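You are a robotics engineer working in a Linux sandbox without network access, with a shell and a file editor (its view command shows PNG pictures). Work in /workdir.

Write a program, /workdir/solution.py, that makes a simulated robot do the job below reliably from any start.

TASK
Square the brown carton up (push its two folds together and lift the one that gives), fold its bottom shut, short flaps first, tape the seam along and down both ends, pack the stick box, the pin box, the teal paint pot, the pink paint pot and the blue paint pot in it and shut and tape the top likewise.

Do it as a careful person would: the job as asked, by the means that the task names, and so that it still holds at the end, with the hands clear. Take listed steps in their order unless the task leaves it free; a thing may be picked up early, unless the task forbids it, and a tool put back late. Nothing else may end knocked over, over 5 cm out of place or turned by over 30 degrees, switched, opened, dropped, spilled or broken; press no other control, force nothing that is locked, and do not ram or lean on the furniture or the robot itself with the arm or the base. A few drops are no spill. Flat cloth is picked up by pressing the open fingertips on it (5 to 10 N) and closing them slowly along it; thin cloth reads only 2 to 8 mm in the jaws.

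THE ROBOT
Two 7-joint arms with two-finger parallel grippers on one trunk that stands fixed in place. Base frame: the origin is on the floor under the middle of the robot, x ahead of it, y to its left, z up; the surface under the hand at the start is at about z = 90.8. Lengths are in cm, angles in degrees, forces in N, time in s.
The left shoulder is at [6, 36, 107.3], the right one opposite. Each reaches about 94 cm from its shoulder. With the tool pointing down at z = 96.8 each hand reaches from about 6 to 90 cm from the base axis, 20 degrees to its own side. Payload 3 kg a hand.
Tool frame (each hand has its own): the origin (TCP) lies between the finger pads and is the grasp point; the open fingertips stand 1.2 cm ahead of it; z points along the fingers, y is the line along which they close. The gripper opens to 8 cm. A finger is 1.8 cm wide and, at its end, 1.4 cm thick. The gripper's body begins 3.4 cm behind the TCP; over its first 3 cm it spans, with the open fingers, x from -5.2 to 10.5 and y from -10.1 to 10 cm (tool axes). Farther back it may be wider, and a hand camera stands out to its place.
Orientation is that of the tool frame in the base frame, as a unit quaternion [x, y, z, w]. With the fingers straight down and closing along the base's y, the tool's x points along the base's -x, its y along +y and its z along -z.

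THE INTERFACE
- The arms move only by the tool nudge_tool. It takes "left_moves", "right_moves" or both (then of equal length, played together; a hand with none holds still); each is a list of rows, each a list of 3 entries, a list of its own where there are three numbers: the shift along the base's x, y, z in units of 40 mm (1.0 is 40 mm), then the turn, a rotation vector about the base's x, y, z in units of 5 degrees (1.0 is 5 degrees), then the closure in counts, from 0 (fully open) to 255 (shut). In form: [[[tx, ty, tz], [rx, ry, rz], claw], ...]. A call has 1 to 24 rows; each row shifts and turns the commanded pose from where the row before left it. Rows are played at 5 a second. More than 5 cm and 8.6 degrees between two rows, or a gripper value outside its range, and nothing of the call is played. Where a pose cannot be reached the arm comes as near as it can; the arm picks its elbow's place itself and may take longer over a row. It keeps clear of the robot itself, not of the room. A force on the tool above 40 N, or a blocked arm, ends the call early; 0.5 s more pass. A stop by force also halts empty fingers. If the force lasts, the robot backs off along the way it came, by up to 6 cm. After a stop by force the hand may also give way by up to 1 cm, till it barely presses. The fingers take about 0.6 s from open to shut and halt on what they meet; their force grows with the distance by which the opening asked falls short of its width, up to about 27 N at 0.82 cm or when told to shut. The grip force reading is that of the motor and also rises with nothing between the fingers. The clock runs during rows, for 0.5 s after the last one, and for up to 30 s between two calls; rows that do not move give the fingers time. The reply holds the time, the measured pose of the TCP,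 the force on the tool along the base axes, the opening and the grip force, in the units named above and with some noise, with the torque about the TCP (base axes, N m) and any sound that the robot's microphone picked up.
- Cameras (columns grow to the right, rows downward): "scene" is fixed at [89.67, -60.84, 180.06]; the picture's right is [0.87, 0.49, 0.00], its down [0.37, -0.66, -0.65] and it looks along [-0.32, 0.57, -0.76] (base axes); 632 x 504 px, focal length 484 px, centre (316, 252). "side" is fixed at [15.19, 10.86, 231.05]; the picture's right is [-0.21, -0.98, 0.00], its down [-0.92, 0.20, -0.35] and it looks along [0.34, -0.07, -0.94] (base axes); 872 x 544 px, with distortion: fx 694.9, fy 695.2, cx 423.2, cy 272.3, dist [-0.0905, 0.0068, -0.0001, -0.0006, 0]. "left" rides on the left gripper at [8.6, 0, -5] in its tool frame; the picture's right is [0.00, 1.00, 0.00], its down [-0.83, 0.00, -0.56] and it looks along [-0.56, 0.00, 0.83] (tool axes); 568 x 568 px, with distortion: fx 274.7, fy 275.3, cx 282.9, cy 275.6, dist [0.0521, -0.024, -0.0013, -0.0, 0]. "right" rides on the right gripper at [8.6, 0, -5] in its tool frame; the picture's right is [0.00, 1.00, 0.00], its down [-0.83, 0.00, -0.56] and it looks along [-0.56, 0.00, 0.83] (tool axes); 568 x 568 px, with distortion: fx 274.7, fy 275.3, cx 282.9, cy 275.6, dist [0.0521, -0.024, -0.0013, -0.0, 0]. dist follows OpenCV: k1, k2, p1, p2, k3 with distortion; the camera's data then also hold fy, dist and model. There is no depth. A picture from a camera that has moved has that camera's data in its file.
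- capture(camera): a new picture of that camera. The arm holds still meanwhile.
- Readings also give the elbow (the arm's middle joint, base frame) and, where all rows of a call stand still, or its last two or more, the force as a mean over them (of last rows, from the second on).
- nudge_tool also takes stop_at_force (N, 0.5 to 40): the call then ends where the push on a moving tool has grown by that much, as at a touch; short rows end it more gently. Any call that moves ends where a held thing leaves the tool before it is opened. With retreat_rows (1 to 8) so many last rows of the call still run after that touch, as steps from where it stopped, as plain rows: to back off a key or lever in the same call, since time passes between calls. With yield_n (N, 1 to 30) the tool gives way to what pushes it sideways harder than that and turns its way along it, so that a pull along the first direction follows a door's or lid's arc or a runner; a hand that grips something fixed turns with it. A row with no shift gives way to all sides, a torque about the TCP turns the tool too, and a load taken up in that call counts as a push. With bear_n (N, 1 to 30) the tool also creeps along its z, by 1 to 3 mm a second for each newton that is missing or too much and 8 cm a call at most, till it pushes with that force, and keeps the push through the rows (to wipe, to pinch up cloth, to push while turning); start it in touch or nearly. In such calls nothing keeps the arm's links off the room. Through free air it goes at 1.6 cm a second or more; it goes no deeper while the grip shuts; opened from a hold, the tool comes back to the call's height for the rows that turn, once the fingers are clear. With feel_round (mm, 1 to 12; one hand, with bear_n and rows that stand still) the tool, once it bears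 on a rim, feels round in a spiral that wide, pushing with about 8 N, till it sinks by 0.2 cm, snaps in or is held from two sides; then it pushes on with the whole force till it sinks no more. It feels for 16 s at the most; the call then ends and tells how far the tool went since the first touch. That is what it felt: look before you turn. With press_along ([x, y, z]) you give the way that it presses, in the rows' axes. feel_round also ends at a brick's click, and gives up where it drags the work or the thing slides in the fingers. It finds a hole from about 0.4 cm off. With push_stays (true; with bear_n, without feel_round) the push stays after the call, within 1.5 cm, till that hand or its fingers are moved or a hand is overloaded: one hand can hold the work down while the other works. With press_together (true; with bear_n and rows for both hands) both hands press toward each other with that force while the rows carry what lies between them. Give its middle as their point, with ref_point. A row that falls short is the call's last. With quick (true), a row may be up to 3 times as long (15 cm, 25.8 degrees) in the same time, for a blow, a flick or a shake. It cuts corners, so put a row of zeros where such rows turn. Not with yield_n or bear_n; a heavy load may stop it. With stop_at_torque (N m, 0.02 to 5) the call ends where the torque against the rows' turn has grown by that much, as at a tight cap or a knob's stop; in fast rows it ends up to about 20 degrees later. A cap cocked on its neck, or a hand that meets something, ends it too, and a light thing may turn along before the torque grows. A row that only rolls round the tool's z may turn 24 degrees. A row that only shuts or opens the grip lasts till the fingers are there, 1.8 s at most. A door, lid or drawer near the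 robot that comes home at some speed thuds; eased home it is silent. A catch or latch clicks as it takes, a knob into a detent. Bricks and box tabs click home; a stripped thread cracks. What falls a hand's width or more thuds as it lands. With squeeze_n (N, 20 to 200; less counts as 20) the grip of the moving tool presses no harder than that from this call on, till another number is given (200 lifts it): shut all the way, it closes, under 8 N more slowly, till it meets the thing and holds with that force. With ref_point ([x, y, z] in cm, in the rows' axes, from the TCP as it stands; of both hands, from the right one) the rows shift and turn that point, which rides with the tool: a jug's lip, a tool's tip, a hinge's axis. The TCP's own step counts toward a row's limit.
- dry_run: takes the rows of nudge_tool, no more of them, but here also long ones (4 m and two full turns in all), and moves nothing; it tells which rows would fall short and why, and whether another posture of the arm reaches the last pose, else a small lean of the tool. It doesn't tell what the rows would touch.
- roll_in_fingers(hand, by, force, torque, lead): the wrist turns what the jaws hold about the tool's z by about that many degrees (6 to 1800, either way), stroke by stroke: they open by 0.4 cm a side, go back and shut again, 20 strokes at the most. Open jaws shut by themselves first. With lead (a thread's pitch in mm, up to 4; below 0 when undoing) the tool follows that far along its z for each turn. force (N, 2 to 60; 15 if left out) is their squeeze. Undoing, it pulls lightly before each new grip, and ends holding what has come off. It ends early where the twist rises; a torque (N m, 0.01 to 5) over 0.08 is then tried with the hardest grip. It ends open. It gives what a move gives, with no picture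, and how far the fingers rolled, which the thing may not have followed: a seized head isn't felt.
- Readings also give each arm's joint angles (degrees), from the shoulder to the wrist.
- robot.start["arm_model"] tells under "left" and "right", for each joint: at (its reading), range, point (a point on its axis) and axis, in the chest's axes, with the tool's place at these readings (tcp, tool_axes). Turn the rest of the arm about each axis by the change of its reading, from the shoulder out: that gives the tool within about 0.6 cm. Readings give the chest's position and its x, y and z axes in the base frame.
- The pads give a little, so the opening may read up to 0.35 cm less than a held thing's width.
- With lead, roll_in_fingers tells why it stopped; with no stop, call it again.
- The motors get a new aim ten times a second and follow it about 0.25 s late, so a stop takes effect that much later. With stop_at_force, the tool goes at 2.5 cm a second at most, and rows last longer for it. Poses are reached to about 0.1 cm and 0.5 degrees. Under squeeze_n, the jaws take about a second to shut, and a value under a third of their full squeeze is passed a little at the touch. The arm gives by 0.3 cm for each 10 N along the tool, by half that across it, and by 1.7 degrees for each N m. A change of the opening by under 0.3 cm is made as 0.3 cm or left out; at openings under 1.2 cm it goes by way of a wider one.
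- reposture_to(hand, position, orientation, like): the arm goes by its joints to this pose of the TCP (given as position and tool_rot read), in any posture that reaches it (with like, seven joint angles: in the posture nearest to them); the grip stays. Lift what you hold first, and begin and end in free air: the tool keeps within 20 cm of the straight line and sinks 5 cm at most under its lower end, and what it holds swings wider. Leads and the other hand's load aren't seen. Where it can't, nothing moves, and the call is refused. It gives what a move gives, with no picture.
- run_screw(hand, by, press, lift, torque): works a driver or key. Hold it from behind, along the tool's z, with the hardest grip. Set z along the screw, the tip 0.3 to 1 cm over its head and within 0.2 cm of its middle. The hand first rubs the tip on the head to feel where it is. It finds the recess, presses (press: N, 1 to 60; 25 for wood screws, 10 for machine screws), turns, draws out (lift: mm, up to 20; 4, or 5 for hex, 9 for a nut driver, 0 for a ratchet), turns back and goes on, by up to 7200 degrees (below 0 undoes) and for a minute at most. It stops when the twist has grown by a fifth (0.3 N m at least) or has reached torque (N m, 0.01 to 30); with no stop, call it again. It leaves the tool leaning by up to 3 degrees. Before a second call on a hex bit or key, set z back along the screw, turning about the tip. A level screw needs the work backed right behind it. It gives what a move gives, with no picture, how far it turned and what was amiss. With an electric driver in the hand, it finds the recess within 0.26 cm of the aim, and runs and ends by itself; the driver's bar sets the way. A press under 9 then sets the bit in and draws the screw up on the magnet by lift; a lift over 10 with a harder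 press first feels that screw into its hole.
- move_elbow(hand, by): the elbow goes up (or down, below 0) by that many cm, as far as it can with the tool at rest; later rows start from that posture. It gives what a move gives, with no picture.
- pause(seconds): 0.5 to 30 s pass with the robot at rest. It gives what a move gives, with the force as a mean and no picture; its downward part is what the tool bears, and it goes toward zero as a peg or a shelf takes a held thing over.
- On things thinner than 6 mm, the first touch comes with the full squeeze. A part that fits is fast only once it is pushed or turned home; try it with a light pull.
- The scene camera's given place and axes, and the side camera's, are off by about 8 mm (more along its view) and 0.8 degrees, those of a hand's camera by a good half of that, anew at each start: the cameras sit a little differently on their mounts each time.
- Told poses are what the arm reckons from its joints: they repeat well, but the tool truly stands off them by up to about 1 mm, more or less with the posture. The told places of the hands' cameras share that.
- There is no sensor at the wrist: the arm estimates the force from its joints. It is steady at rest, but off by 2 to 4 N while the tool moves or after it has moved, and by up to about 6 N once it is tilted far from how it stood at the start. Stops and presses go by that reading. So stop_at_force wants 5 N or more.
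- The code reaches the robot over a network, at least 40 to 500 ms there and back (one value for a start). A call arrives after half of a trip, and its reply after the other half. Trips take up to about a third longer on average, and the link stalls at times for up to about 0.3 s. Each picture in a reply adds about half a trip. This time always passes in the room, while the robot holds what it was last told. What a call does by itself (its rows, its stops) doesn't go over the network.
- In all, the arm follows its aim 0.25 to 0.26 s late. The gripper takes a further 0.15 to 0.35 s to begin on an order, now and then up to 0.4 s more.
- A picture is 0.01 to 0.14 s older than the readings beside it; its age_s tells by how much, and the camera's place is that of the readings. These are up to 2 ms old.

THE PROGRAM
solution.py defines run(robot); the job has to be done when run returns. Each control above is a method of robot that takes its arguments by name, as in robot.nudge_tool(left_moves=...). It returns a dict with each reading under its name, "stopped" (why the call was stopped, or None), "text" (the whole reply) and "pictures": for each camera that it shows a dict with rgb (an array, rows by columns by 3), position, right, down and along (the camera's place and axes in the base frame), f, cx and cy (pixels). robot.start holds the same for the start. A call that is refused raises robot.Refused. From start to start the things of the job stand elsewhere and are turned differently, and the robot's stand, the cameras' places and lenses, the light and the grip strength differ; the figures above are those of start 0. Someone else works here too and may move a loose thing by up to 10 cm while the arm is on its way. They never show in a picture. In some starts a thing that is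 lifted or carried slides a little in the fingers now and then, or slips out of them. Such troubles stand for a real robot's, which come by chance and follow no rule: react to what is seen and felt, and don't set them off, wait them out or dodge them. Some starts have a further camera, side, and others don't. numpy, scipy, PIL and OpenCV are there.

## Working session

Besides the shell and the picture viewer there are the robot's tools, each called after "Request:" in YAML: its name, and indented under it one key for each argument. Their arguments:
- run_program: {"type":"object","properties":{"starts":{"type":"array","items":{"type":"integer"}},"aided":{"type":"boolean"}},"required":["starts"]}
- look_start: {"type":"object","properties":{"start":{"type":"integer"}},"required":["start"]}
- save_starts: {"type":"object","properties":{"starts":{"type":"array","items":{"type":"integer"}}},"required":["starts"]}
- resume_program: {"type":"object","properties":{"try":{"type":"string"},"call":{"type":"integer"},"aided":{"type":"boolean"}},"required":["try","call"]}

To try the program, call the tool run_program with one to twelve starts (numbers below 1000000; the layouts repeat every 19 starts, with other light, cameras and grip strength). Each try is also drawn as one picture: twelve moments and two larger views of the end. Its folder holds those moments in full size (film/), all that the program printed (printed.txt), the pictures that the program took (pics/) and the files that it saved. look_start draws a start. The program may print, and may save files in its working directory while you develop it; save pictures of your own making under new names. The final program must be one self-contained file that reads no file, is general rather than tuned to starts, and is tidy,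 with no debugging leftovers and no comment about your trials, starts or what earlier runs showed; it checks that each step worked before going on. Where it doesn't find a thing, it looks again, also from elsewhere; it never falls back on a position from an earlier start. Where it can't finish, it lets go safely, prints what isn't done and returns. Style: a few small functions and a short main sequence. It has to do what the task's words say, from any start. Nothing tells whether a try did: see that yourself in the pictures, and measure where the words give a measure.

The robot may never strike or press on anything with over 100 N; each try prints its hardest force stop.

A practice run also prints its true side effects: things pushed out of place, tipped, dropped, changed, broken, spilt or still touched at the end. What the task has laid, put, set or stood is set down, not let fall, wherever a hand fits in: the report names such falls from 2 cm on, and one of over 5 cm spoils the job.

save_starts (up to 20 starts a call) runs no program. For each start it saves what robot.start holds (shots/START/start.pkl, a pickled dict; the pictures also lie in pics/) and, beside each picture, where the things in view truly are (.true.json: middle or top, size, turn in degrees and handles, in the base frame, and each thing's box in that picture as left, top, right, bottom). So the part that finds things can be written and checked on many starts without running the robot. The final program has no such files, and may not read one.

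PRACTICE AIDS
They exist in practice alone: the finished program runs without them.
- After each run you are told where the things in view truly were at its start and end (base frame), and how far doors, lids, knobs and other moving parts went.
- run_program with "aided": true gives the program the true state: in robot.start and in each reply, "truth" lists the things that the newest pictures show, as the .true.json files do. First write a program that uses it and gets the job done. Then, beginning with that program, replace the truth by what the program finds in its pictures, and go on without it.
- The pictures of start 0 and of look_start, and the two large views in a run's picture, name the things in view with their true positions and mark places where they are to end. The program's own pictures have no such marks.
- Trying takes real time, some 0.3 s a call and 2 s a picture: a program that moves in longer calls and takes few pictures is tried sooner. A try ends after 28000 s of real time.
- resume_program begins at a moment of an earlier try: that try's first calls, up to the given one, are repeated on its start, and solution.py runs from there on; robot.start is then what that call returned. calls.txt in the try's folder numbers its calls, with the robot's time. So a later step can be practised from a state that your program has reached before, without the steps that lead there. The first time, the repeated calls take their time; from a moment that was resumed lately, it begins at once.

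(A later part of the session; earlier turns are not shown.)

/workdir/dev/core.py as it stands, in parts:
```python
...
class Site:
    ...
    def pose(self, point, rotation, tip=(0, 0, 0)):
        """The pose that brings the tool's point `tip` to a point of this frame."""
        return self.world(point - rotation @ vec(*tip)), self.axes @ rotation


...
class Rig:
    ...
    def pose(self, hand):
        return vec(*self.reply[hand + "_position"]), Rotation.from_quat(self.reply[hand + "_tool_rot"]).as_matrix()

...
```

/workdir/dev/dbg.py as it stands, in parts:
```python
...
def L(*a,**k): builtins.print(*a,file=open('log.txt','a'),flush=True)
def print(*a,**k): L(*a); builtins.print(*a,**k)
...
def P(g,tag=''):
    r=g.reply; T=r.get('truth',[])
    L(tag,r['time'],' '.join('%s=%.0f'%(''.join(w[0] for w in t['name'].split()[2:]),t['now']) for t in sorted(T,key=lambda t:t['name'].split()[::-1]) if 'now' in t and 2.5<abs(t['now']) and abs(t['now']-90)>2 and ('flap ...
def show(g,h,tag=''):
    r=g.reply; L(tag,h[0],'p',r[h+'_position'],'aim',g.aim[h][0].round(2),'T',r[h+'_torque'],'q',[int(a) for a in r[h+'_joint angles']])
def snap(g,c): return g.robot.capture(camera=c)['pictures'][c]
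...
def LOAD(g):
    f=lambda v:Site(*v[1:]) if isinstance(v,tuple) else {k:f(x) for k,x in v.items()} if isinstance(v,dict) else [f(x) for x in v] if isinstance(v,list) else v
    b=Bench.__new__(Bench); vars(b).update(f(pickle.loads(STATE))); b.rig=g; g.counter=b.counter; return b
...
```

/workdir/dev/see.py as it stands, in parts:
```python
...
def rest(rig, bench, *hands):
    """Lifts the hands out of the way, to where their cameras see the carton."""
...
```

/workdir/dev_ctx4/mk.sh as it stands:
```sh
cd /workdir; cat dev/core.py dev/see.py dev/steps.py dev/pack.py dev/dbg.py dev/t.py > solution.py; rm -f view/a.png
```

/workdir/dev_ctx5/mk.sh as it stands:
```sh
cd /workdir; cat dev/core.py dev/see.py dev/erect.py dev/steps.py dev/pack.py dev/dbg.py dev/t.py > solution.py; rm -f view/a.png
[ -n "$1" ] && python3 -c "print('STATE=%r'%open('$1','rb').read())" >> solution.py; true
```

```bash
cd /workdir; cat dev/pack.py dev/main.py dev/dbg.py dev/t.py dev/mk.sh dev/sum.py
```

```text
# ---------------------------------------------------------------- making room and packing

LANE = 2.9  # the hand with its camera fills the carton's width when its fingers are this far off the seam
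SLOTS = [(1, -1), (-1, -1), (1, 1), (-1, 1), (1, 0)]  # the lane and the end of the carton
HOLD_OFFSET = {"pin box": 0.8, "stick box": -LANE}
WIDE = 7.2


def packing_site(bench):
    return bench.station.moved(-3.5 * X)


class Errand:
    """One hand's dealings with one thing. A grip is (camera azimuth, lean, opening); shut fingers slide the thing."""

    def __init__(self, rig, bench, name, hand, site=None):
        self.rig, self.bench, self.name, self.hand = rig, bench, name, hand
        self.site, self.solids, (self.middle, self.size) = site or bench.things[name], bench.solids(name), BLOCKS[name][0]

    def hold(self, site, grip):
        azimuth, lean, opening = grip
        rotation, top = leaning(azimuth - self.site.yaw, lean), self.middle + self.size[2] * Z
        if not opening:
            inward = rotation[:, 2] * [1, 1, 0] * (lean > 40)
            return site.pose(top - 0.4 * Z - 0.8 * inward / max(abs(inward[1]), 3 / self.size[0]), rotation, tip=(-0.9 * np.sign(lean), 0, 1.2))
        if lean:
            return site.pose(top - 1.2 * Z, rotation)
        return site.pose(top - 0.5 * Z, rotation, tip=(-HOLD_OFFSET.get(self.name, 0.3), 0, 0))

    def leeway(self, site, grip, solids):
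        pose = self.hold(site, grip)
        return room(hand_points(pose, grip[2]), solids) if self.rig.arm[self.hand].spans(lifted(pose, 7)) else 0

    def grips(self, site, leans, opening, solids):
        """The grips for which there is room at a site, the best first; azimuths are counted as the wrist winds."""
        round_, side = "pot" in self.name or not opening, SIDE[self.hand]
        turns = (side * (np.arange(0, 360, 15) if round_ else site.yaw + vec(0, 180)) + 40) % 360 - 40
        rated = {(side * turn, lean, opening): self.leeway(site, (side * turn - site.yaw + self.site.yaw, lean, opening), solids)
                 for turn, lean in product(turns[turns < 235], leans) if round_ or abs(lean) < 20}
        return sorted((grip for grip in rated if rated[grip] > 0.6),
                      key=lambda grip: abs(grip[1]) / 20 + abs(sin(grip[0])) / 2 - min(rated[grip], 2.5))

    def way_to(self, site, grip):
        """From high beside the station down to the thing."""
        hold = self.hold(site, grip)
        high = max([7] + [z for z in (11, 15, 19) if self.rig.arm[self.hand].spans(lifted(hold, z + 3))])
        return [(self.bench.station.at + [-3, 21 * SIDE[self.hand], 28], hold[1]), lifted(hold, high), lifted(hold, 6), hold]

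    def way_in(self, grip, slot):
        """From beside the station over the carton's flaps and down into a slot."""
        (lane, end), foot = slot, self.bench.foot
        gate, last = self.way_to(self.site, grip)[0][0], 180 * SIDE[self.hand] * (lane > 0)
        over = foot.world([LANE * lane, 0, 24])
        way = [(gate + (over - gate) * k, leaning(grip[0] + (last + foot.yaw - grip[0]) * k, 0)) for k in (0, 0.5, 1)]
        return way + [lifted(way[-1], -13), foot.pose(vec(LANE * lane, 2.15 * end, self.size[2] + 0.15 + 0.3 * abs(end)),
                                                      rot(X, 7 * end) @ leaning(last, 0))]

    def works(self, way, grip, rest=()):
        clear = all(room(hand_points(pose, grip[2]), self.solids) > 0.5 for ends in zip(way, way[1:]) for pose in between(*ends, 3, 15))
        return clear and self.rig.can_follow(self.hand, [*way, *rest])

    def packing_grip(self, slot):
        for grip in self.grips(self.site, [0], WIDE, self.solids)[:8]:
            if self.works(self.way_to(self.site, grip), grip, self.way_in(grip, slot)):
                return grip
        return None

    def spots(self, busy):
        """Free spots for the thing, the near and roomy ones first."""
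        def bearing(point):
            return np.degrees(np.arctan2(*(point - self.rig.arm[self.hand].shoulder)[1::-1]))
        rated = []
        for at in lattice(range(50, 83, 2), SIDE[self.hand] * np.arange(12, 62, 2), self.site.at[2:]):
            spot = Site(at, self.site.yaw + bearing(at) - bearing(self.site.at))
            ground, way = footprint(spot, self.size), norm(at - self.site.at)
            gap, on_counter = room(ground, self.solids), self.rig.counter.local(ground)
            if (way > 2 and gap > 1.2 and on_counter[:, 0].min() > 2.5 and at[1] > self.bench.things["tape gun"].at[1] - 10
                    and room(busy, [(spot, self.size)]) > 1.5):
                rated.append((way - 4 * min(gap, 5) - 2 * min(-on_counter[:, 1].mean(), 16), spot))
        return [spot for _, spot in sorted(rated, key=lambda entry: entry[0])]

    def parking(self, spots):
        """A grip and the first of the spots to which the thing can be carried or slid with it; or None."""
        openings = [WIDE] if "pot" in self.name else [WIDE, 0] if "box" in self.name else [0]
        grips = [grip for opening in openings for grip in self.grips(self.site, (0, -15, 15, 30, 46), opening, self.solids)]
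        for spot in islice(spots, 25 if grips else 0):
            free = all(room(footprint(self.site.toward(spot, k).moved(self.middle), self.size), self.solids) > 0.5
                       for k in np.linspace(0.2, 1, 7))
            fitting = (grip for grip in grips if (grip[2] or free) and self.leeway(spot, grip, self.solids) > 0.8)
            for grip in islice(fitting, 6):
                if self.works(self.way_to(self.site, grip)[:3] + self.way_to(spot, grip)[::-1], grip):
                    return grip, spot
        return None

    def go(self, way, **options):
        return self.rig.move(**{self.hand: way}, **options)

    def take(self, grip, onward):
        """Goes to the thing, looks at it again and grips it or presses on it; gives the way that it came."""
        way = self.way_to(self.site, grip)
        self.rig.ready(self.hand, way + onward)
        self.go(way[1:3], step=3)
        way = self.way_to(self.bench.confirm(self.name, HANDS if self.name == "carton" else [self.hand]), grip)
        self.rig.grip(**{self.hand: grip[2]})
        if self.go([lifted(way[3], 0 if grip[2] else 0.7)], step=0.5, touch=8):
            raise Moved(f"the fingers met something above the {self.name}")
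        if grip[2]:
            self.rig.grip(squeeze=20, **{self.hand: 0})
            P(self.rig,'took '+self.name)
            if abs(self.rig.width(self.hand) - self.size[1]) > 0.7:
                raise Moved(f"the {self.name} isn't in the fingers")
        return way

    def set_down(self, way):
        self.go([way[2], lifted(way[3], 1)], step=1.5, turn=4)
        self.go(way[3:], step=0.3)
        self.rig.grip(**{self.hand: WIDE})

    def park(self, grip, spot):
        onward = self.way_to(spot, grip)
        way = self.take(grip, onward[::-1])
        if grip[2]:
            self.go(way[2:3], step=1)
            self.set_down(onward)
        else:
            self.go([way[3], onward[3]], step=0.6, turn=2)
        self.bench.things[self.name] = spot
        self.go(onward[2:0:-1], step=2.5)
        self.rig.grip(**{self.hand: 8})
        self.bench.confirm(self.name, [self.hand])
        self.go(onward[:1])

    def pack(self, grip, slot):
        """Sets the thing down in the carton and, unless it belongs in the middle, shoves it to its end."""
        onward = self.way_in(grip, slot)
        way = self.take(grip, onward)
        self.go(way[2:3], step=1)
        self.go(way[1:2] + onward[:3], step=2.5, turn=6)
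        if self.go(onward[3:], step=0.5, touch=9) and self.rig.aim[self.hand][0][2] > onward[-1][0][2] + 0.7:
            P(self.rig,'caught'); show(self.rig,self.hand)
            self.go(onward[2::-1] + way[1:2], step=2.5, turn=6)
            self.set_down(way)
            raise Moved("the hand caught on the carton")
        P(self.rig,'in')
        self.rig.grip(**{self.hand: self.size[1] + 1.2}); I(self.rig,self.name,self.bench.foot)
        if slot[1]:
            self.shove(*slot, onward[2][1])
        self.go(onward[3:1:-1], step=2)
        if not self.bench.holds(self.name, self.bench.view(self.hand)):
            raise Moved(f"the {self.name} isn't in the carton")
        del self.bench.things[self.name]
        self.rig.shift(self.hand, vec(-6, 0, 5))

    def shove(self, lane, end, rotation):
        """Gets behind the thing with shut fingers, and pushes it by opening them."""
        def fingers(y, z, roll=0):
            return self.bench.foot.world([LANE * lane, y * end, z]), rot(self.bench.foot.axes[:, 0], roll * end) @ rotation
        self.go([fingers(1.5, 7)], step=0.8)
        self.rig.grip(**{self.hand: 0})
        self.go([fingers(-2.15, 7, -7), fingers(-2.15, 4.3, -7)], step=0.8, turn=4); P(self.rig,'behind')
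        self.go([fingers(1, 3.8)], step=0.5, turn=3)
        for opening in (3, 5.5, 8):
            self.rig.grip(**{self.hand: opening})
        P(self.rig,'pushed'); I(self.rig,self.name,self.bench.foot)
        self.rig.opening[self.hand] = 7


def errands(rig, bench, names):
    return [Errand(rig, bench, name, hand) for name in names for hand in HANDS
            if (bench.things[name].at[1] - bench.station.at[1]) * SIDE[hand] > -14]


def in_the_way(bench, busy):
    return [name for name in SIZES if name in bench.things and room(busy, [(bench.things[name], SIZES[name])]) < 0.6]


def park_one(rig, bench, names, busy, slot=None):
    """Moves one of the things off the busy points and, given a slot, to where it can be packed from; or else a neighbour."""
    around = np.vstack([busy] + [footprint(bench.things[name], vec(*SIZES[name]) + 10) for name in names])
    for movers, avoid, goal in ((names, busy, slot), (in_the_way(bench, around), around, None)):
        for errand in errands(rig, bench, movers):
            plan = errand.parking(spot for spot in errand.spots(avoid)
                                  if not goal or Errand(rig, bench, errand.name, errand.hand, spot).packing_grip(goal))
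            if plan:
                D('park',errand,plan)
                return errand.park(*plan)
    raise Failed("can't get at the " + ", the ".join(names))


def flat_site(rig, bench):
    """The nearest site of the flat carton at which both hands can get at its folds."""
    flat = bench.things["carton"]
    for shift in sorted(lattice(range(0, -15, -2), range(0, 13, 2), [0]), key=norm):
        way = squaring_way(Site(flat.at + shift, flat.yaw))
        if (room(hand_points(way[0][1], 8), bench.solids("carton", *SIZES)) > 1
                and all(rig.can_follow(hand, [lifted(poses[0], 10), *poses[::2]]) for hand, poses in zip(HANDS, zip(*way)))):
            return Site(flat.at + shift * (1 + 1.5 / max(norm(shift), 1)), flat.yaw)
    raise Failed("can't get at the carton's folds")


def busy_points(rig, bench, flat=None):
    """Low points that the carton or the hands will pass while it is worked on, and those that it will hide from the arms."""
    points = [bench.station.world(disc(0, 0, radius, [0])) for radius in (3, 7, 11, 15.4)]
    points += [bench.station.world(lattice(range(-24, -11, 3), range(-16, 7, 3), [3])),
               footprint(packing_site(bench), OPEN_CARTON), hand_points(bench.things["tape gun"].pose(GUN_HOLD, GUN_GRIP), 6)]
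    if flat:
        tube = tube_site(flat)
        points += [bench.station.world(lattice(range(12, 40, 3), range(-12, 13, 3), [0])),
                   footprint(flat.moved(-8.5 * Y), (25, 39)), footprint(tube, (27.2, 25))]
        points += [hand_points(pose, opening) for pair in squaring_way(flat) + [flap_pinches(tube, back=back) for back in (0, 3, 6)]
                   for pose, opening in zip(pair, (0, 8))]
    return np.concatenate(points)


def make_room(rig, bench):
    """Does one thing toward a clear work place, and tells whether it is clear."""
    flat = flat_site(rig, bench) if "carton" in bench.things else None
    busy = busy_points(rig, bench, flat)
    if in_the_way(bench, busy):
        park_one(rig, bench, in_the_way(bench, busy), busy)
    elif flat and norm(flat.at - bench.things["carton"].at) > 1:
        errand = Errand(rig, bench, "carton", "right")
        plan = errand.parking([flat])
        if not plan:
            raise Failed("can't slide the carton")
        D('park',errand,plan)
        errand.park(*plan)
    else:
        return True
    return False


def pack_one(rig, bench):
    """Packs one thing or brings one within reach, and tells whether all are in: the small ones first, then the stick box."""
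    names = [name for name in SIZES if name in bench.things]
    slot, names = SLOTS[-len(names)], names[:-1] or names
    for errand in errands(rig, bench, names):
        grip = errand.packing_grip(slot)
        if grip:
            D('pack',errand,(grip,))
            errand.pack(grip, slot)
            rest(rig, bench, errand.hand)
            bench.find_carton(bench.foot, bench.flaps)
            break
    else:
        park_one(rig, bench, names, bench.foot.at[None], slot)
    return not SIZES.keys() & bench.things.keys()


# ---------------------------------------------------------------- the job

def erect(rig, bench):
    heights = cycle((0.8, 0.95, 0.65))
    rest(rig, bench)
    keep_at(rig, bench, lambda rig, bench: make_room(rig, bench) and square_up(rig, bench, next(heights)))
    stand_up(rig, bench)


def fold_shut(rig, bench):
    fold_short_flaps(rig, bench); SAVE(bench,'creased')
    turn_carton(rig, bench, bench.station.moved(0 * Z, 80)); SAVE(bench,'turned')
    fold_long_flaps(rig, bench)


def turn_upright(rig, bench):
    turn_over(rig, bench); SAVE(bench,'over')
    turn_carton(rig, bench, packing_site(bench), flare=35)


def pack(rig, bench):
    keep_at(rig, bench, pack_one)


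STEPS = [("finding the things", survey), ("squaring the carton up", erect),
         ("folding the bottom shut", fold_shut), ("taping the bottom", tape_seam),
         ("turning the carton upright", turn_upright), ("packing the things", pack),
         ("folding the top shut", fold_shut), ("taping the top", tape_seam)]


def run(robot):
    rig = Rig(robot)
    bench = Bench(rig)
    for index, (_, step) in enumerate(STEPS):
        try:
            step(rig, bench)
        except (Failed, robot.Refused) as trouble:
            print(f"Stopped: {trouble}. Not done: " + ", ".join(what for what, _ in STEPS[index:]) + ".")
            with suppress(Failed, robot.Refused):
                let_go(rig, bench)
            return
    print("The carton is packed and taped.")

# ---- debugging aids
import traceback,builtins
def L(*a,**k): builtins.print(*a,file=open('log.txt','a'),flush=True)
def print(*a,**k): L(*a); builtins.print(*a,**k)
def T_(g,n): return ([t for t in g.reply.get('truth',[]) if t['name']==n]+[None])[0]
def P(g,tag=''):
    r=g.reply; T=r.get('truth',[])
    L(tag,r['time'],' '.join('%s=%.0f'%(''.join(w[0] for w in t['name'].split()[2:]),t['now']) for t in sorted(T,key=lambda t:t['name'].split()[::-1]) if 'now' in t and 2.5<abs(t['now']) and abs(t['now']-90)>2 and ('flap' in t['name'] or 'right wall' in t['name'])),*[(*t['centre'],t['yaw'],t['tilt']) for t in T if t['name']=='brown carton'],r['left_contact_force'],r['right_contact_force'],r['left_gripper_width'],r['right_gripper_width'],r.get('heard') or '',*[h[0]+str((g.pose(h)[0]-g.aim[h][0]).round(2).tolist()) for h in HANDS if norm(g.pose(h)[0]-g.aim[h][0])>.55])
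def show(g,h,tag=''):
    r=g.reply; L(tag,h[0],'p',r[h+'_position'],'aim',g.aim[h][0].round(2),'T',r[h+'_torque'],'q',[int(a) for a in r[h+'_joint angles']])
def snap(g,c): return g.robot.capture(camera=c)['pictures'][c]
def run(robot):
    np.set_printoptions(suppress=True); g=Rig(Spy(robot))
    for h in HANDS: g.opening[h]=0 if g.reply[h+'_gripper_force']>5 else min(8,g.width(h))
    try: main(g)
    except (Failed,robot.Refused) as e:
        print('FAILED',g.reply['time'],e,[(f.name,f.lineno) for f in traceback.extract_tb(e.__traceback__)][2:7]); snap(g,'scene'); P(g); show(g,'left'); show(g,'right')
def G(g):
    t=T_(g,'blue tape gun'); p,R=g.pose('right')
    if t: L('      gun',(GUN_GRIP@R.T@(t['centre']-p)+GUN_HOLD-[9.33,1.72,0]).round(2))
def I(g,n,foot):
    t=T_(g,n)
    if t: L('      ',n,foot.local(t['centre']).round(1),t['yaw'],t['tilt'])
QUIET=[0]
def V(b,name,best):
    if best[0] is None and name!='standing' or QUIET[0]: return
    T={t['name']:t for t in getattr(b.rig.robot,'seen',[])}; e=''
    if name=='standing':
        t=T.get('brown carton')
        if t: e='true %s %s %s'%((vec(*t['centre'][:2])+8.67*min((s*vec(-sin(t['yaw']),cos(t['yaw'])) for s in(1,-1)),key=lambda d:norm(t['centre'][:2]+8.67*d-best[0][:2]))).round(1),t['yaw']+90,T.get('brown carton right wall',{}).get('now'))
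    else:
        t=T.get({'tape gun':'blue tape gun','carton':'brown carton'}.get(name,name))
        if t and best[0] is not None: e='err %s'%(best[0][:2]-(t['handles'][0] if 'gun' in name else t['centre'])[:2]).round(2)
    L('  see',name,None if best[0] is None else best[0].round(1),'%.2f'%best[1],e)
class Spy:
    def __init__(s,r): s.r=r; s.seen=[]
    def __getattr__(s,k): return getattr(s.r,k)
    def capture(s,**k):
        r=s.r.capture(**k); s.seen=s.seen[-200:]+list(r.get('truth',[])); return r
import pickle,os
def SAVE(b,tag):
    tag='%s%d'%(tag,b.upright); L('==',tag,b.rig.reply['time']); f=lambda v:('S',v.at,v.yaw) if isinstance(v,Site) else {k:f(x) for k,x in v.items()} if isinstance(v,dict) else [f(x) for x in v] if isinstance(v,(list,tuple)) else v
    pickle.dump(f({**{k:v for k,v in vars(b).items() if k!='rig'},'counter':b.rig.counter}),open(tag+'.pkl','wb'))
def LOAD(g):
    f=lambda v:Site(*v[1:]) if isinstance(v,tuple) else {k:f(x) for k,x in v.items()} if isinstance(v,dict) else [f(x) for x in v] if isinstance(v,list) else v
    b=Bench.__new__(Bench); vars(b).update(f(pickle.loads(STATE))); b.rig=g; g.counter=b.counter; return b
def D(what,e,plan): L(' ',what,e.name,e.hand,e.site.at[:2].round(),'grip',np.round(plan[0]),*[('->',*s.at[:2].round().tolist()) for s in plan[1:]],flush=True)
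def main(g):
    b=Bench(g)
    for _,step in STEPS: step(g,b); SAVE(b,step.__name__)
    snap(g,'scene'); print('done')
cd /workdir; cat dev/core.py dev/see.py dev/erect.py dev/steps.py dev/pack.py dev/main.py dev/dbg.py dev/t.py > solution.py; rm -f view/a.png
[ -n "$1" ] && python3 -c "print('STATE=%r'%open('$1','rb').read())" >> solution.py; true
# compact summary of logs: sum.py NNN
import sys,glob,re
import numpy as np
for d in sorted(glob.glob(f'/workdir/runs/{sys.argv[1]}*')):
    T=open(d+'/log.txt').read().split('\n'); rips=[]; err={}; sq=[]; ev=[]; fmax=0; sh=[]; gf=0; st=[0]
    for l in T:
        m=re.match(r'\s+(\d+) ([\d.]+)$',l)
        if m: rips.append(m[1]); gf=m[2]
        m=re.match(r'\s+see (.*?) \[(.*?)\] ([\d.]+) (err|true) \[(.*?)\] ?(\S*) ?(\S*)',l)
        if m:
            a=np.array(m[2].split(),float); e=np.array(m[5].split(),float)
            if m[4]=='true':
                st.append(abs(a[:2]-e).max()); sh.append(float(m[3]))
                if m[7] not in('None',''): sq.append(float(m[7]))
            elif 'survey0' in ev: err[m[1][:4]]=max(err.get(m[1][:4],0),round(float(abs(e).max()),1))
        if l.startswith('=='): ev.append(l.split()[1])
        if re.match(r'  park|Looking|FAILED|caught',l): print('    ',l[:170])
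        for f in re.findall(r'\[(-?[\d.]+), (-?[\d.]+), (-?[\d.]+)\]',l) if not l.startswith((' l',' r')) else []:
            if np.linalg.norm(np.array(f,float))>21: print('     force',l[:140])
    print(d.split('/')[-1],ev[-1:], 'rips',''.join(rips),'grip',gf,'err',err,'carton %.1f share %.2f'%(max(st),min(sh or [0])),'corner',min(sq or [0]),max(sq or [0]),[l[5:] for l in T if l.startswith('tape [')][::2])
```

```bash
cd /workdir; ls runs | tail -12; for s in 97 101 102 107; do echo == $s; tail -14 runs/067_start$s/log.txt | cut -c1-260; tail -4 runs/067_start$s/calls.txt | cut -c1-300; done
```

```text
065_start98
065_start99
066_start95
066_start97
066_start98
066_start99
067_start100
067_start101
067_start102
067_start103
067_start107
067_start97
== 97
      gun [0.3  0.07 2.99]
  see standing [67.  -3.8 80.5 88.9 85.1 86.6] 0.82 true [66.8 -3.9] 80.0 88.7
tape [0.5  0.51 0.58]
tape [0.55 0.57 0.6 ]
== tape_seam0 528.0
squeeze 541.4  (65.5, -12.3, 104.6, -9.0, 90) [1.4, 5.2, 2.4] [0.2, -11.9, -0.3] 8.0 8.0 
set 553.9  (66.0, -12.3, 96.2, 171.0, 90) [0.7, 6.4, 3.5] [-1.7, -11.0, 1.7] 8.0 8.0 
  see standing [67.2 -3.7 81.  90.9  0.3  1. ] 0.79 true [67.3 -3.7] 261.0 88.7
== over1 566.8
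turned 591.3  (53.8, -4.0, 96.2, 90.0, 90) [-0.1, 0.5, 1.7] [-0.9, -3.2, 1.9] 0.34 0.33 
FAILED 598.0 it found no way there; nothing moved [('turn_upright', 1273), ('turn_carton', 799), ('rest', 563), ('ready', 255), ('call', 68)]
 598.0 btf=-6 ftf=-7 (53.9, -4.0, 96.2, 90.0, 90) [-0.2, 0.1, -0.5] [-0.4, -0.3, 0.8] 7.95 4.95 
 l p [71.17, 5.55, 119.14] aim [ 71.17   5.5  119.15] T [0.03, -0.03, -0.15] q [6, 28, 20, 66, 9, 78, -67]
 r p [53.81, -5.02, 115.19] aim [ 53.83  -5.   115.15] T [-0.05, -0.02, -0.12] q [32, 7, 5, 96, -12, 85, -50]
218 593.9 s nudge_tool
219 595.9 s nudge_tool
220 598.0 s nudge_tool
221 598.9 s capture
== 101
       pin box [3.6 2.2 2.4] -180.0 5
behind 728.5 btf=-7 (53.8, -4.1, 97.1, 90.0, 90) [-0.7, 1.2, -0.1] [1.0, 1.1, -1.2] 0.0 8.01 
pushed 737.1 btf=-7 (53.8, -4.1, 97.1, 90.0, 90) [-0.7, 1.5, -0.5] [0.4, 2.7, -1.7] 8.01 8.01 
       pin box [3.6 8.8 2.6] 180.0 0
  see standing [62.5 -3.9 -0.1 91.2  0.4 -6.6] 0.90 true [62.5 -4.1] 180.0 88.9
  park stick box left [87. 21.] grip [ 1. 15.  7.] ('->', 82.0, 24.0)
  see stick box [86.8 21.   0.6] 1.00 err [ 0.13 -0.03]
took stick box 761.4 btf=-7 ftf=-7 (53.8, -4.1, 97.1, 90.0, 90) [-3.1, 2.2, 6.0] [-0.1, 0.9, -1.5] 4.42 8.01 
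  see stick box [82.1 24.1  1.9] 1.00 err [0.05 0.11]
  park teal paint pot left [91. 13.] grip [ 0. 30.  7.] ('->', 66.0, 26.0)
FAILED 782.1 the arm was stopped: stopped in row 13 (left hand): the arm was blocked (forearm on something outside); the commanded pose is now the measured one [('pack', 1277), ('keep_at', 602), ('pack_one', 1252), ('park_one', 1192), ('park', 1127)]
 782.1 btf=-7 ftf=-7 (54.4, -4.2, 98.6, 90.0, 95) [1.4, 0.3, 1.1] [-1.4, 2.8, -0.1] 8.01 8.01 
 l p [91.05, 12.65, 103.22] aim [ 91.05  12.65 103.22] T [-0.05, 0.25, -0.22] q [22, 57, -12, 46, 2, 46, -162]
 r p [59.03, -22.01, 129.86] aim [ 59.   -22.   129.84] T [-0.27, -0.1, -0.01] q [9, -7, 3, 96, 6, 80, -33]
330 776.0 s nudge_tool
331 778.6 s reposture_to
332 782.1 s nudge_tool
333 782.3 s capture
== 102
       8 35.3
(-14.6, -1.1, 60) 1041.9  (64.8, -10.9, 95.4, 169.0, 90) [-1.0, 0.6, 14.6] [-0.3, 0.3, -3.0] 7.97 2.2  l[0.03, -0.01, 0.81]
       0 34.9
(-12.4, -4.4, 60) 1047.2  (64.8, -10.9, 95.4, 169.0, 90) [-0.9, 0.7, 14.8] [-4.4, 0.8, -2.7] 7.97 2.32 rip, rip, snap, rip l[0.02, -0.02, 0.81]
       3 35.0
(-24, 3, 20, 10) 1050.7  (64.8, -10.9, 95.4, 169.0, 90) [-1.7, 1.0, 14.9] [0.7, 2.5, -4.9] 7.97 2.2 snap l[0.02, -0.01, 0.81]
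       0 34.8
Looking again: stopped in row 4 (right hand): the held thing left the tool; the commanded pose is now the measured one.
  see tape gun [  62.   -44.3 -131.2] 0.64 err [-13.8  -40.15]
  see standing [66.3 -2.3 79.6 90.8 85.8 85.5] 0.84 true [66.5 -2.4] 259.0 88.2
FAILED 1081.0 the right hand can't reach [ 39.   3. 105.] [('tape_seam', 976), ('use_gun', 956), ('keep_at', 602), ('attempt', 943), ('take_gun', 884)]
 1081.0  (64.8, -10.9, 95.4, 169.0, 90) [-1.3, 1.5, 1.6] [-0.2, 0.3, -0.5] 7.97 7.99  l[0.02, -0.02, 0.84]
 l p [66.61, 4.77, 102.01] aim [ 66.59   4.79 101.17] T [0.01, -0.13, 0.04] q [9, 26, 6, 98, 62, 67, 61]
 r p [59.04, -20.56, 128.13] aim [ 59.   -20.57 128.14] T [-0.29, 0.02, -0.31] q [12, -7, 1, 99, 6, 77, -31]
440 1081.0 s reposture_to
441 1081.2 s capture
442 1081.5 s capture
443 1082.3 s capture
== 107
  see teal paint pot [55.6 -8.4  4.2] 1.00 err [ 0.01 -0.18]
Looking again: the teal paint pot has been moved.
  see carton [73.4  5.6 -1.9] 0.99 err [-0.05  0.01]
  see blue paint pot [ 52.9 -28.1  -4.8] 0.88 err [-0.12  0.07]
  see teal paint pot [55.4 -9.9  0.4] 1.00 err [-0.04 -0.02]
  see pink paint pot [84.  23.8 -7. ] 0.94 err [-0.22  0.01]
  see pin box [58.3 50.5 66.1] 0.85 err [0.2  0.24]
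  see stick box [ 76.7  46.2 132.6] 0.62 err [0.22 0.23]
  see tape gun [ 65.6 -35.9   8.9] 0.95 err [-0.08 -0.07]
  park teal paint pot left [ 55. -10.] grip [0. 0. 7.] ('->', 58.0, 28.0)
FAILED 99.6 the arm was stopped: row 11 (row 11: the arm would meet the other arm; short by 1.2 cm and 0.0 degrees) [('erect', 1261), ('keep_at', 602), ('<lambda>', 1261), ('make_room', 1226), ('park_one', 1192)]
 99.6  (73.4, 5.6, 90.5, -92.0, 0) [1.8, 0.7, -0.8] [-1.8, -1.3, -0.5] 7.96 8.01 
 l p [55.9, -8.86, 113.04] aim [ 55.9   -8.86 113.04] T [-0.04, 0.23, -0.14] q [33, 21, 11, 81, -3, 77, -135]
 r p [58.98, -19.81, 128.3] aim [ 59.   -19.82 128.28] T [0.2, -0.15, 0.22] q [12, -6, 2, 98, 6, 78, -30]
46 92.3 s reposture_to
47 96.6 s reposture_to
48 99.6 s nudge_tool
49 99.9 s capture
```

```bash
cd /workdir; ls runs/067_start102 runs/067_start102/pics | tail -30; cat dev/mont.py
```

```text
393_left.json
393_left.png
394_right.json
394_right.png
407_left.json
407_left.png
408_right.json
408_right.png
420_left.json
420_left.png
421_right.json
421_right.png
449_left.json
449_left.png
450_right.json
450_right.png
453_right.json
453_right.png
459_left.json
459_left.png
491_right.json
491_right.png
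493_right.json
493_right.png
496_left.json
496_left.png
497_right.json
497_right.png
498_scene.json
498_scene.png
import sys, cv2, numpy as np
def mont(files, out, cols, scale=1.0, labels=None):
    ims=[]
    for i,f in enumerate(files):
        im=cv2.imread(f) if isinstance(f,str) else f
        if im is None: continue
        im=cv2.resize(im,None,fx=scale,fy=scale,interpolation=cv2.INTER_AREA if scale<1 else cv2.INTER_CUBIC)
        lab=labels[i] if labels else (f[-32:] if isinstance(f,str) else str(i))
        cv2.putText(im,lab,(3,14),cv2.FONT_HERSHEY_SIMPLEX,0.45,(0,255,255),1)
        ims.append(im)
    h=max(i.shape[0] for i in ims); w=max(i.shape[1] for i in ims)
    rows=(len(ims)+cols-1)//cols
    M=np.zeros((rows*h,cols*w,3),np.uint8)
    for i,im in enumerate(ims):
        r,c=divmod(i,cols); M[r*h:r*h+im.shape[0],c*w:c*w+im.shape[1]]=im
    cv2.imwrite(out,M)
if __name__=='__main__':
    mont(sys.argv[4:],sys.argv[1],int(sys.argv[2]),float(sys.argv[3]))
```

```bash
cd /workdir; d=runs/067_start102/pics; python3 dev/mont.py view/a.png 2 0.9 $d/498_scene.png $d/497_right.png $d/491_right.png $d/493_right.png
```

```text
(no output)
```

View /workdir/view/a.png

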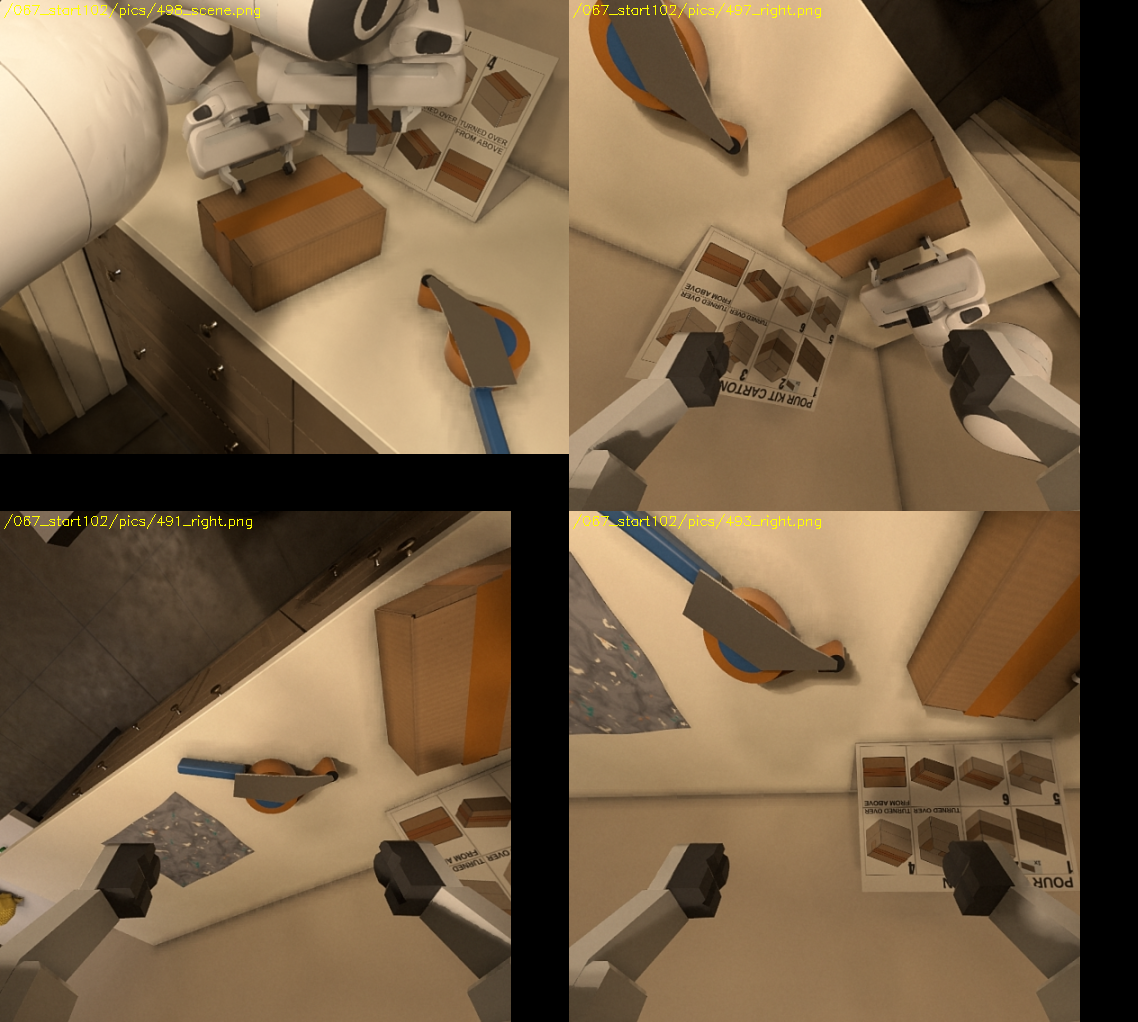

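```bash
cd /workdir; ls runs/067_start102 runs/067_start102/film; tail -22 runs/067_start102/calls.txt; grep -n "gun\|roller" runs/067_start102/log.txt | cut -c1-200; grep -h "Looking again" runs/06*/log.txt
```

```text
runs/067_start102:
calls.txt
creased0.pkl
creased1.pkl
erect0.pkl
film
film.png
fold_shut0.pkl
fold_shut1.pkl
log.txt
over1.pkl
pack1.pkl
pics
printed.txt
solution.py
survey0.pkl
tape_seam0.pkl
turn_upright1.pkl
turned0.pkl
turned1.pkl

runs/067_start102/film:
00_0s.png
01_51s.png
02_88s.png
03_129s.png
04_192s.png
05_273s.png
06_381s.png
07_525s.png
08_728s.png
09_854s.png
10_1005s.png
11_1083s.png
422 1031.3 s nudge_tool
423 1036.8 s nudge_tool
424 1038.1 s nudge_tool
425 1041.9 s nudge_tool
426 1047.2 s nudge_tool
427 1050.7 s nudge_tool
428 1056.2 s nudge_tool
429 1061.7 s nudge_tool
430 1064.1 s nudge_tool
431 1066.2 s nudge_tool
432 1067.7 s nudge_tool
433 1070.0 s nudge_tool
434 1072.2 s reposture_to
435 1075.3 s nudge_tool
436 1075.5 s capture
437 1077.7 s nudge_tool
438 1077.9 s capture
439 1079.2 s nudge_tool
440 1081.0 s reposture_to
441 1081.2 s capture
442 1081.5 s capture
443 1082.3 s capture
7:  see tape gun [ 68.2 -36.6  12.6] 0.82 err [-0.04 -0.05]
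15:  see tape gun [ 68.2 -36.6  12.7] 0.82 err [-0.02 -0.07]
49:  see tape gun [ 67.8 -36.4  11.1] 0.71 err [-0.35  0.09]
50:roller [0.19 0.16 1.03] 0.70 341.6 rw=88 [-0.2, -0.3, 17.3] [0.3, -2.0, -3.5] 7.85 2.2  l[-0.05, -0.14, 1.02]
51:      gun [ 0.34 -0.05  2.94]
69:      gun [0.46 0.01 2.77]
141:  see tape gun [ 68.3 -36.3  11.5] 0.72 err [-0.25  0.1 ]
142:roller [0.35 0.24 2.38] 0.67 979.5  (64.8, -10.9, 95.4, 169.0, 90) [-2.0, 1.1, 17.0] [0.9, -1.5, -4.3] 7.88 2.2  l[-0.07, -0.25, 1.09]
143:      gun [ 0.43 -0.01  2.88]
162:  see tape gun [  62.   -44.3 -131.2] 0.64 err [-13.8  -40.15]
164:FAILED 1081.0 the right hand can't reach [ 39.   3. 105.] [('tape_seam', 976), ('use_gun', 956), ('keep_at', 602), ('attempt', 943), ('take_gun', 884)]
Looking again: the stick box has been moved.
Looking again: stopped in row 6 (right hand): the held thing left the tool; the commanded pose is now the measured one.
Looking again: the carton has been moved.
Looking again: the stick box has been moved.
Looking again: stopped in row 9 (left hand): the held thing left the tool; the commanded pose is now the measured one.
Looking again: stopped in row 4 (right hand): the held thing left the tool; the commanded pose is now the measured one.
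Looking again: stopped in row 12 (left hand): the held thing left the tool; the commanded pose is now the measured one.
Looking again: the teal paint pot has been moved.
```

```bash
cd /workdir; cat dev/plan.py dev/sim.py dev/py.sh dev/stands.py; grep -B1 -A0 "has been moved" runs/06*/log.txt | cut -c1-150; grep -c "" runs/067_start103/calls.txt; ls shots | wc -l; nproc
```

```text
from sim import *
def jitter(g,b,n):
    if n<100: return
    r=np.random.default_rng(n)
    for _ in range(200):
        k=list(SIZES)[r.integers(5)]; s=Site(b.things[k].at+rot(Z,r.uniform(0,360))@X*r.uniform(4,10),b.things[k].yaw+r.uniform(-20,20)); f=footprint(s,SIZES[k]); c=g.counter.local(f)
        if room(f,b.solids(k))>1 and c[:,0].min()>2 and c[:,1].max()<-2 and norm(s.at[:2]-[6,36*np.sign(s.at[1])])<90: b.things[k]=s; return
def go(n):
    seed=n//100; g,b=setup(n%100); jitter(g,b,n); t0=time.time(); log=[]
    S.D=lambda what,e,plan:log.append('%s%s/%s(%d,%d%s)%s'%('' if what=='pack' else '*',e.name[:4],e.hand[0],*plan[0][:2],'' if plan[0][2] else ',s',''.join('>%d,%d'%tuple(s.at[:2]-e.site.at[:2]) for s in plan[1:])))
    S.settle(g,b); b.holds=lambda *a:True; b.view=lambda h:None
    im0=None; g.robot.log=[]
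    try:
        rest(g,b); busy=busy_points(g,b,flat_site(g,b))
        for i in range(9):
            if make_room(g,b): break
        im0=plot(b.things,g.counter,n,[(busy[busy[:,2]<b.top+4.7],(0,0,0))]); log.append('||')
        del b.things['carton']; b.foot=packing_site(b); b.upright=True
        for i in range(12):
            if pack_one(g,b): break
        else: log.append('LOOP')
    except Failed as e: log.append('FAILED %s %s'%(e,[(f.name,f.lineno) for f in traceback.extract_tb(e.__traceback__)][1:4]))
    if n<100 or log[-1][:4] in('FAIL','LOOP'): print(n,*log,'sway %.0f'%max(g.arm[h].leftmost(q,g.counter) for h,q in g.robot.log if h=='left'),'%.0fs'%(time.time()-t0),flush=True)
    return plot(b.things,g.counter,n) if log[-1][:4] in('FAIL','LOOP') else None
if __name__=='__main__':
    from multiprocessing import Pool
    with Pool(2) as p: ims=[i for i in p.map(go,eval(sys.argv[1]) if len(sys.argv)>1 else list(DB),1) if i is not None]
    if ims: sheet(ims)
# offline kinematic run of the steps for the layouts in db.pkl
import sys,time; sys.path[:0]=['/workdir','/workdir/dev']
import solution as S
from solution import *
from fake import Fake, why
from plot import load, plot, sheet, DB
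np.set_printoptions(precision=1,suppress=True,linewidth=200)
S.P=lambda g,tag='':None; S.G=lambda g:None; S.I=lambda *a:None
def setup(n,station=None):
    g=Rig(Fake(n=n)); b=Bench(g); b.things,g.counter=load(n); b.top=g.counter.at[2]
    b.things.setdefault('tape gun',Site([66,-36,b.top],12))
    if station is not None: b.station=Site([*station,b.top],0); b.foot=b.station
    def fc(foot,flaps): b.foot,b.flaps=foot,flaps; return [0]
    b.find_carton=fc; b.confirm=lambda name,hands:b.things[name]; g.press=lambda *a:None
    return g,b
PYTHONPATH=$PYTHONPATH:/workdir/dev:/workdir python3 "$@"
import json,glob,pickle,sys,numpy as np
def things(n):
    T={}
    for f in glob.glob(f'/workdir/shots/{n}/pics/*.true.json'):
        for t in json.load(open(f))['things']: T[t['name']]=t
    return T
if __name__=='__main__':
  for n in sorted(int(d.split('/')[-1]) for d in glob.glob('/workdir/shots/*')):
    if n<int(sys.argv[1]): continue
    T,B=things(n),things(n%19); s=pickle.load(open(f'/workdir/shots/{n}/start.pkl','rb'))
    k=[k for k in T if k in B and 'centre' in T[k]]; a=np.array([complex(*B[i]['centre'][:2]) for i in k]); b=np.array([complex(*T[i]['centre'][:2]) for i in k])
    r=((b-b.mean())*np.conj(a-a.mean())).sum(); r/=abs(r); c=B['brown carton inside']['top']; c0=complex(*c[:2]); c1=(c0-a.mean())*r+b.mean()
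    print(n,n%19,'turn %.0f inside %.0f,%.0f (was %.0f,%.0f) err %.1f'%(np.degrees(np.angle(r)),c1.real,c1.imag,c0.real,c0.imag,abs((a-a.mean())*r+b.mean()-b).max()),*([np.round(s[h+'_position']).astype(int).tolist() for h in('left','right')]+[s['left_tool_rot'],s['chest axes'][0]] if abs(np.angle(r))>.05 else []))
runs/061_start9/log.txt-  see stick box [86.3 50.2 24.4] 1.00 err [-0.01  0.21]
runs/061_start9/log.txt:Looking again: the stick box has been moved.
--
runs/066_start98/log.txt-  see carton [ 71.9 -10.2 -29.7] 0.78 err [ 0.05 -0.08]
runs/066_start98/log.txt:Looking again: the carton has been moved.
--
runs/066_start99/log.txt-  see stick box [ 77.9  26.3 -84.3] 0.82 err [0.02 0.19]
runs/066_start99/log.txt:Looking again: the stick box has been moved.
--
runs/067_start107/log.txt-  see teal paint pot [55.6 -8.4  4.2] 1.00 err [ 0.01 -0.18]
runs/067_start107/log.txt:Looking again: the teal paint pot has been moved.
454
79
2
```

```bash
cd /workdir; cat > dev/t.py <<'E'
def main(g):
    b=LOAD(g); P(g); L([t for t in g.reply.get('truth',[]) if 'gun' in t['name']]); show(g,'right'); L(g.pose('right')[1].round(2))
    rest(g,b); snap(g,'scene'); print('done')
E
sh dev/mk.sh runs/067_start102/fold_shut1.pkl
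```

```text
(no output)
```

Request:
resume_program:
  try: "067_start102"
  call: 430
  aided: true

```text
start 102: the program ran to its end; ended at 1075 s after 5 calls; force stops 0; side effects: none; picture: runs/068_start102/film.png
truly, at the start (base frame, cm): brown carton middle [68.6, 9.0, 90.3], turned -87.0 degrees; stick box middle [93.0, 38.4, 91.5], turned -19.0 degrees; brown carton inside top [64.2, 8.8, 99.0], turned -87.0 degrees; pin box middle [69.4, 39.2, 91.9], turned -92.0 degrees; teal paint pot middle [71.1, 25.9, 92.1], turned -82.0 degrees; pink paint pot middle [63.4, 24.7, 92.1], turned 90.0 degrees; blue paint pot middle [55.9, -31.0, 92.1], turned -29.0 degrees; brown carton back bottom flap middle [60.0, -8.4, 91.3], turned to 0.0 degrees (shut 90.0, open 0.0); brown carton right bottom flap middle [60.6, -11.9, 90.6], turned to -0.0 degrees (shut 90.0, open 0.0); brown carton back wall middle [69.4, -8.0, 91.3], turned to 178.0 degrees (shut 90.0, open 0.0); brown carton right wall middle [69.6, -11.5, 90.6], turned to 2.0 degrees (shut 90.0, open 0.0); brown carton left bottom flap middle [59.5, 12.1, 91.0], turned to 0.0 degrees (shut 90.0, open 0.0); brown carton front bottom flap middle [59.3, 8.5, 90.3], turned to 0.0 degrees (shut 90.0, open 0.0); brown carton left wall middle [68.5, 12.5, 91.0], turned to 2.0 degrees (shut 90.0, open 0.0); brown carton back top flap middle [78.8, -7.6, 91.3], turned to 0.0 degrees (shut 90.0, open 0.0); brown carton right top flap middle [78.5, -11.1, 90.6], turned to -0.0 degrees (shut 90.0, open 0.0)
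truly, at the end (base frame, cm): brown carton middle [64.8, -10.9, 95.4], turned 169.0 degrees; stick box middle [66.1, -2.2, 91.9], turned -101.0 degrees; brown carton inside top [66.4, -2.4, 90.9], turned 169.0 degrees; pin box middle [56.5, -4.1, 92.7], turned -100.0 degrees; teal paint pot middle [74.2, -7.2, 92.9], turned 1.0 degrees; pink paint pot middle [58.0, 2.5, 92.9], turned -5.0 degrees; blue paint pot middle [75.3, -0.5, 92.9], turned -128.0 degrees; brown carton front top flap middle [65.6, -6.7, 100.4], turned to 90.2 degrees (shut 90.0, open 0.0); brown carton back top flap middle [66.7, 2.0, 100.4], turned to 90.3 degrees (shut 90.0, open 0.0); brown carton right top flap middle [58.4, -0.8, 100.1], turned to 90.0 degrees (shut 90.0, open 0.0); brown carton back wall middle [67.5, 6.2, 95.4], turned to 91.8 degrees (shut 90.0, open 0.0); brown carton left top flap middle [73.9, -3.9, 100.1], turned to 90.0 degrees (shut 90.0, open 0.0); brown carton right wall middle [54.2, -0.1, 95.4], turned to 88.2 degrees (shut 90.0, open 0.0); blue tape gun middle [68.4, -39.4, 92.9], turned 51.0 degrees; brown carton front bottom flap middle [65.6, -6.7, 90.3], turned to 90.0 degrees (shut 90.0, open 0.0); brown carton back bottom flap middle [66.7, 2.0, 90.3], turned to 90.0 degrees (shut 90.0, open 0.0)
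truly, parts that move: brown carton back bottom flap turns from 90 (shut) to 0 (open) degrees: 0 at the start, -0.6 to 90.3 on the way, 90 at the end; brown carton right bottom flap turns from 90 (shut) to 0 (open) degrees: -0 at the start, -0.2 to 129.9 on the way, 89.7 at the end; brown carton back wall turns from 90 (shut) to 0 (open) degrees: 178 at the start, 86.2 to 178 on the way, 91.8 at the end; brown carton right wall turns from 90 (shut) to 0 (open) degrees: 2 at the start, 2 to 93.8 on the way, 88.2 at the end; brown carton left bottom flap turns from 90 (shut) to 0 (open) degrees: 0 at the start, -0.4 to 128 on the way, 89.7 at the end; brown carton front bottom flap turns from 90 (shut) to 0 (open) degrees: 0 at the start, -0.1 to 90.3 on the way, 90 at the end; brown carton left wall turns from 90 (shut) to 0 (open) degrees: 2 at the start, 2 to 93.8 on the way, 88.2 at the end; brown carton back top flap turns from 90 (shut) to 0 (open) degrees: 0 at the start, -6.9 to 90.3 on the way, 90.3 at the end
done
```

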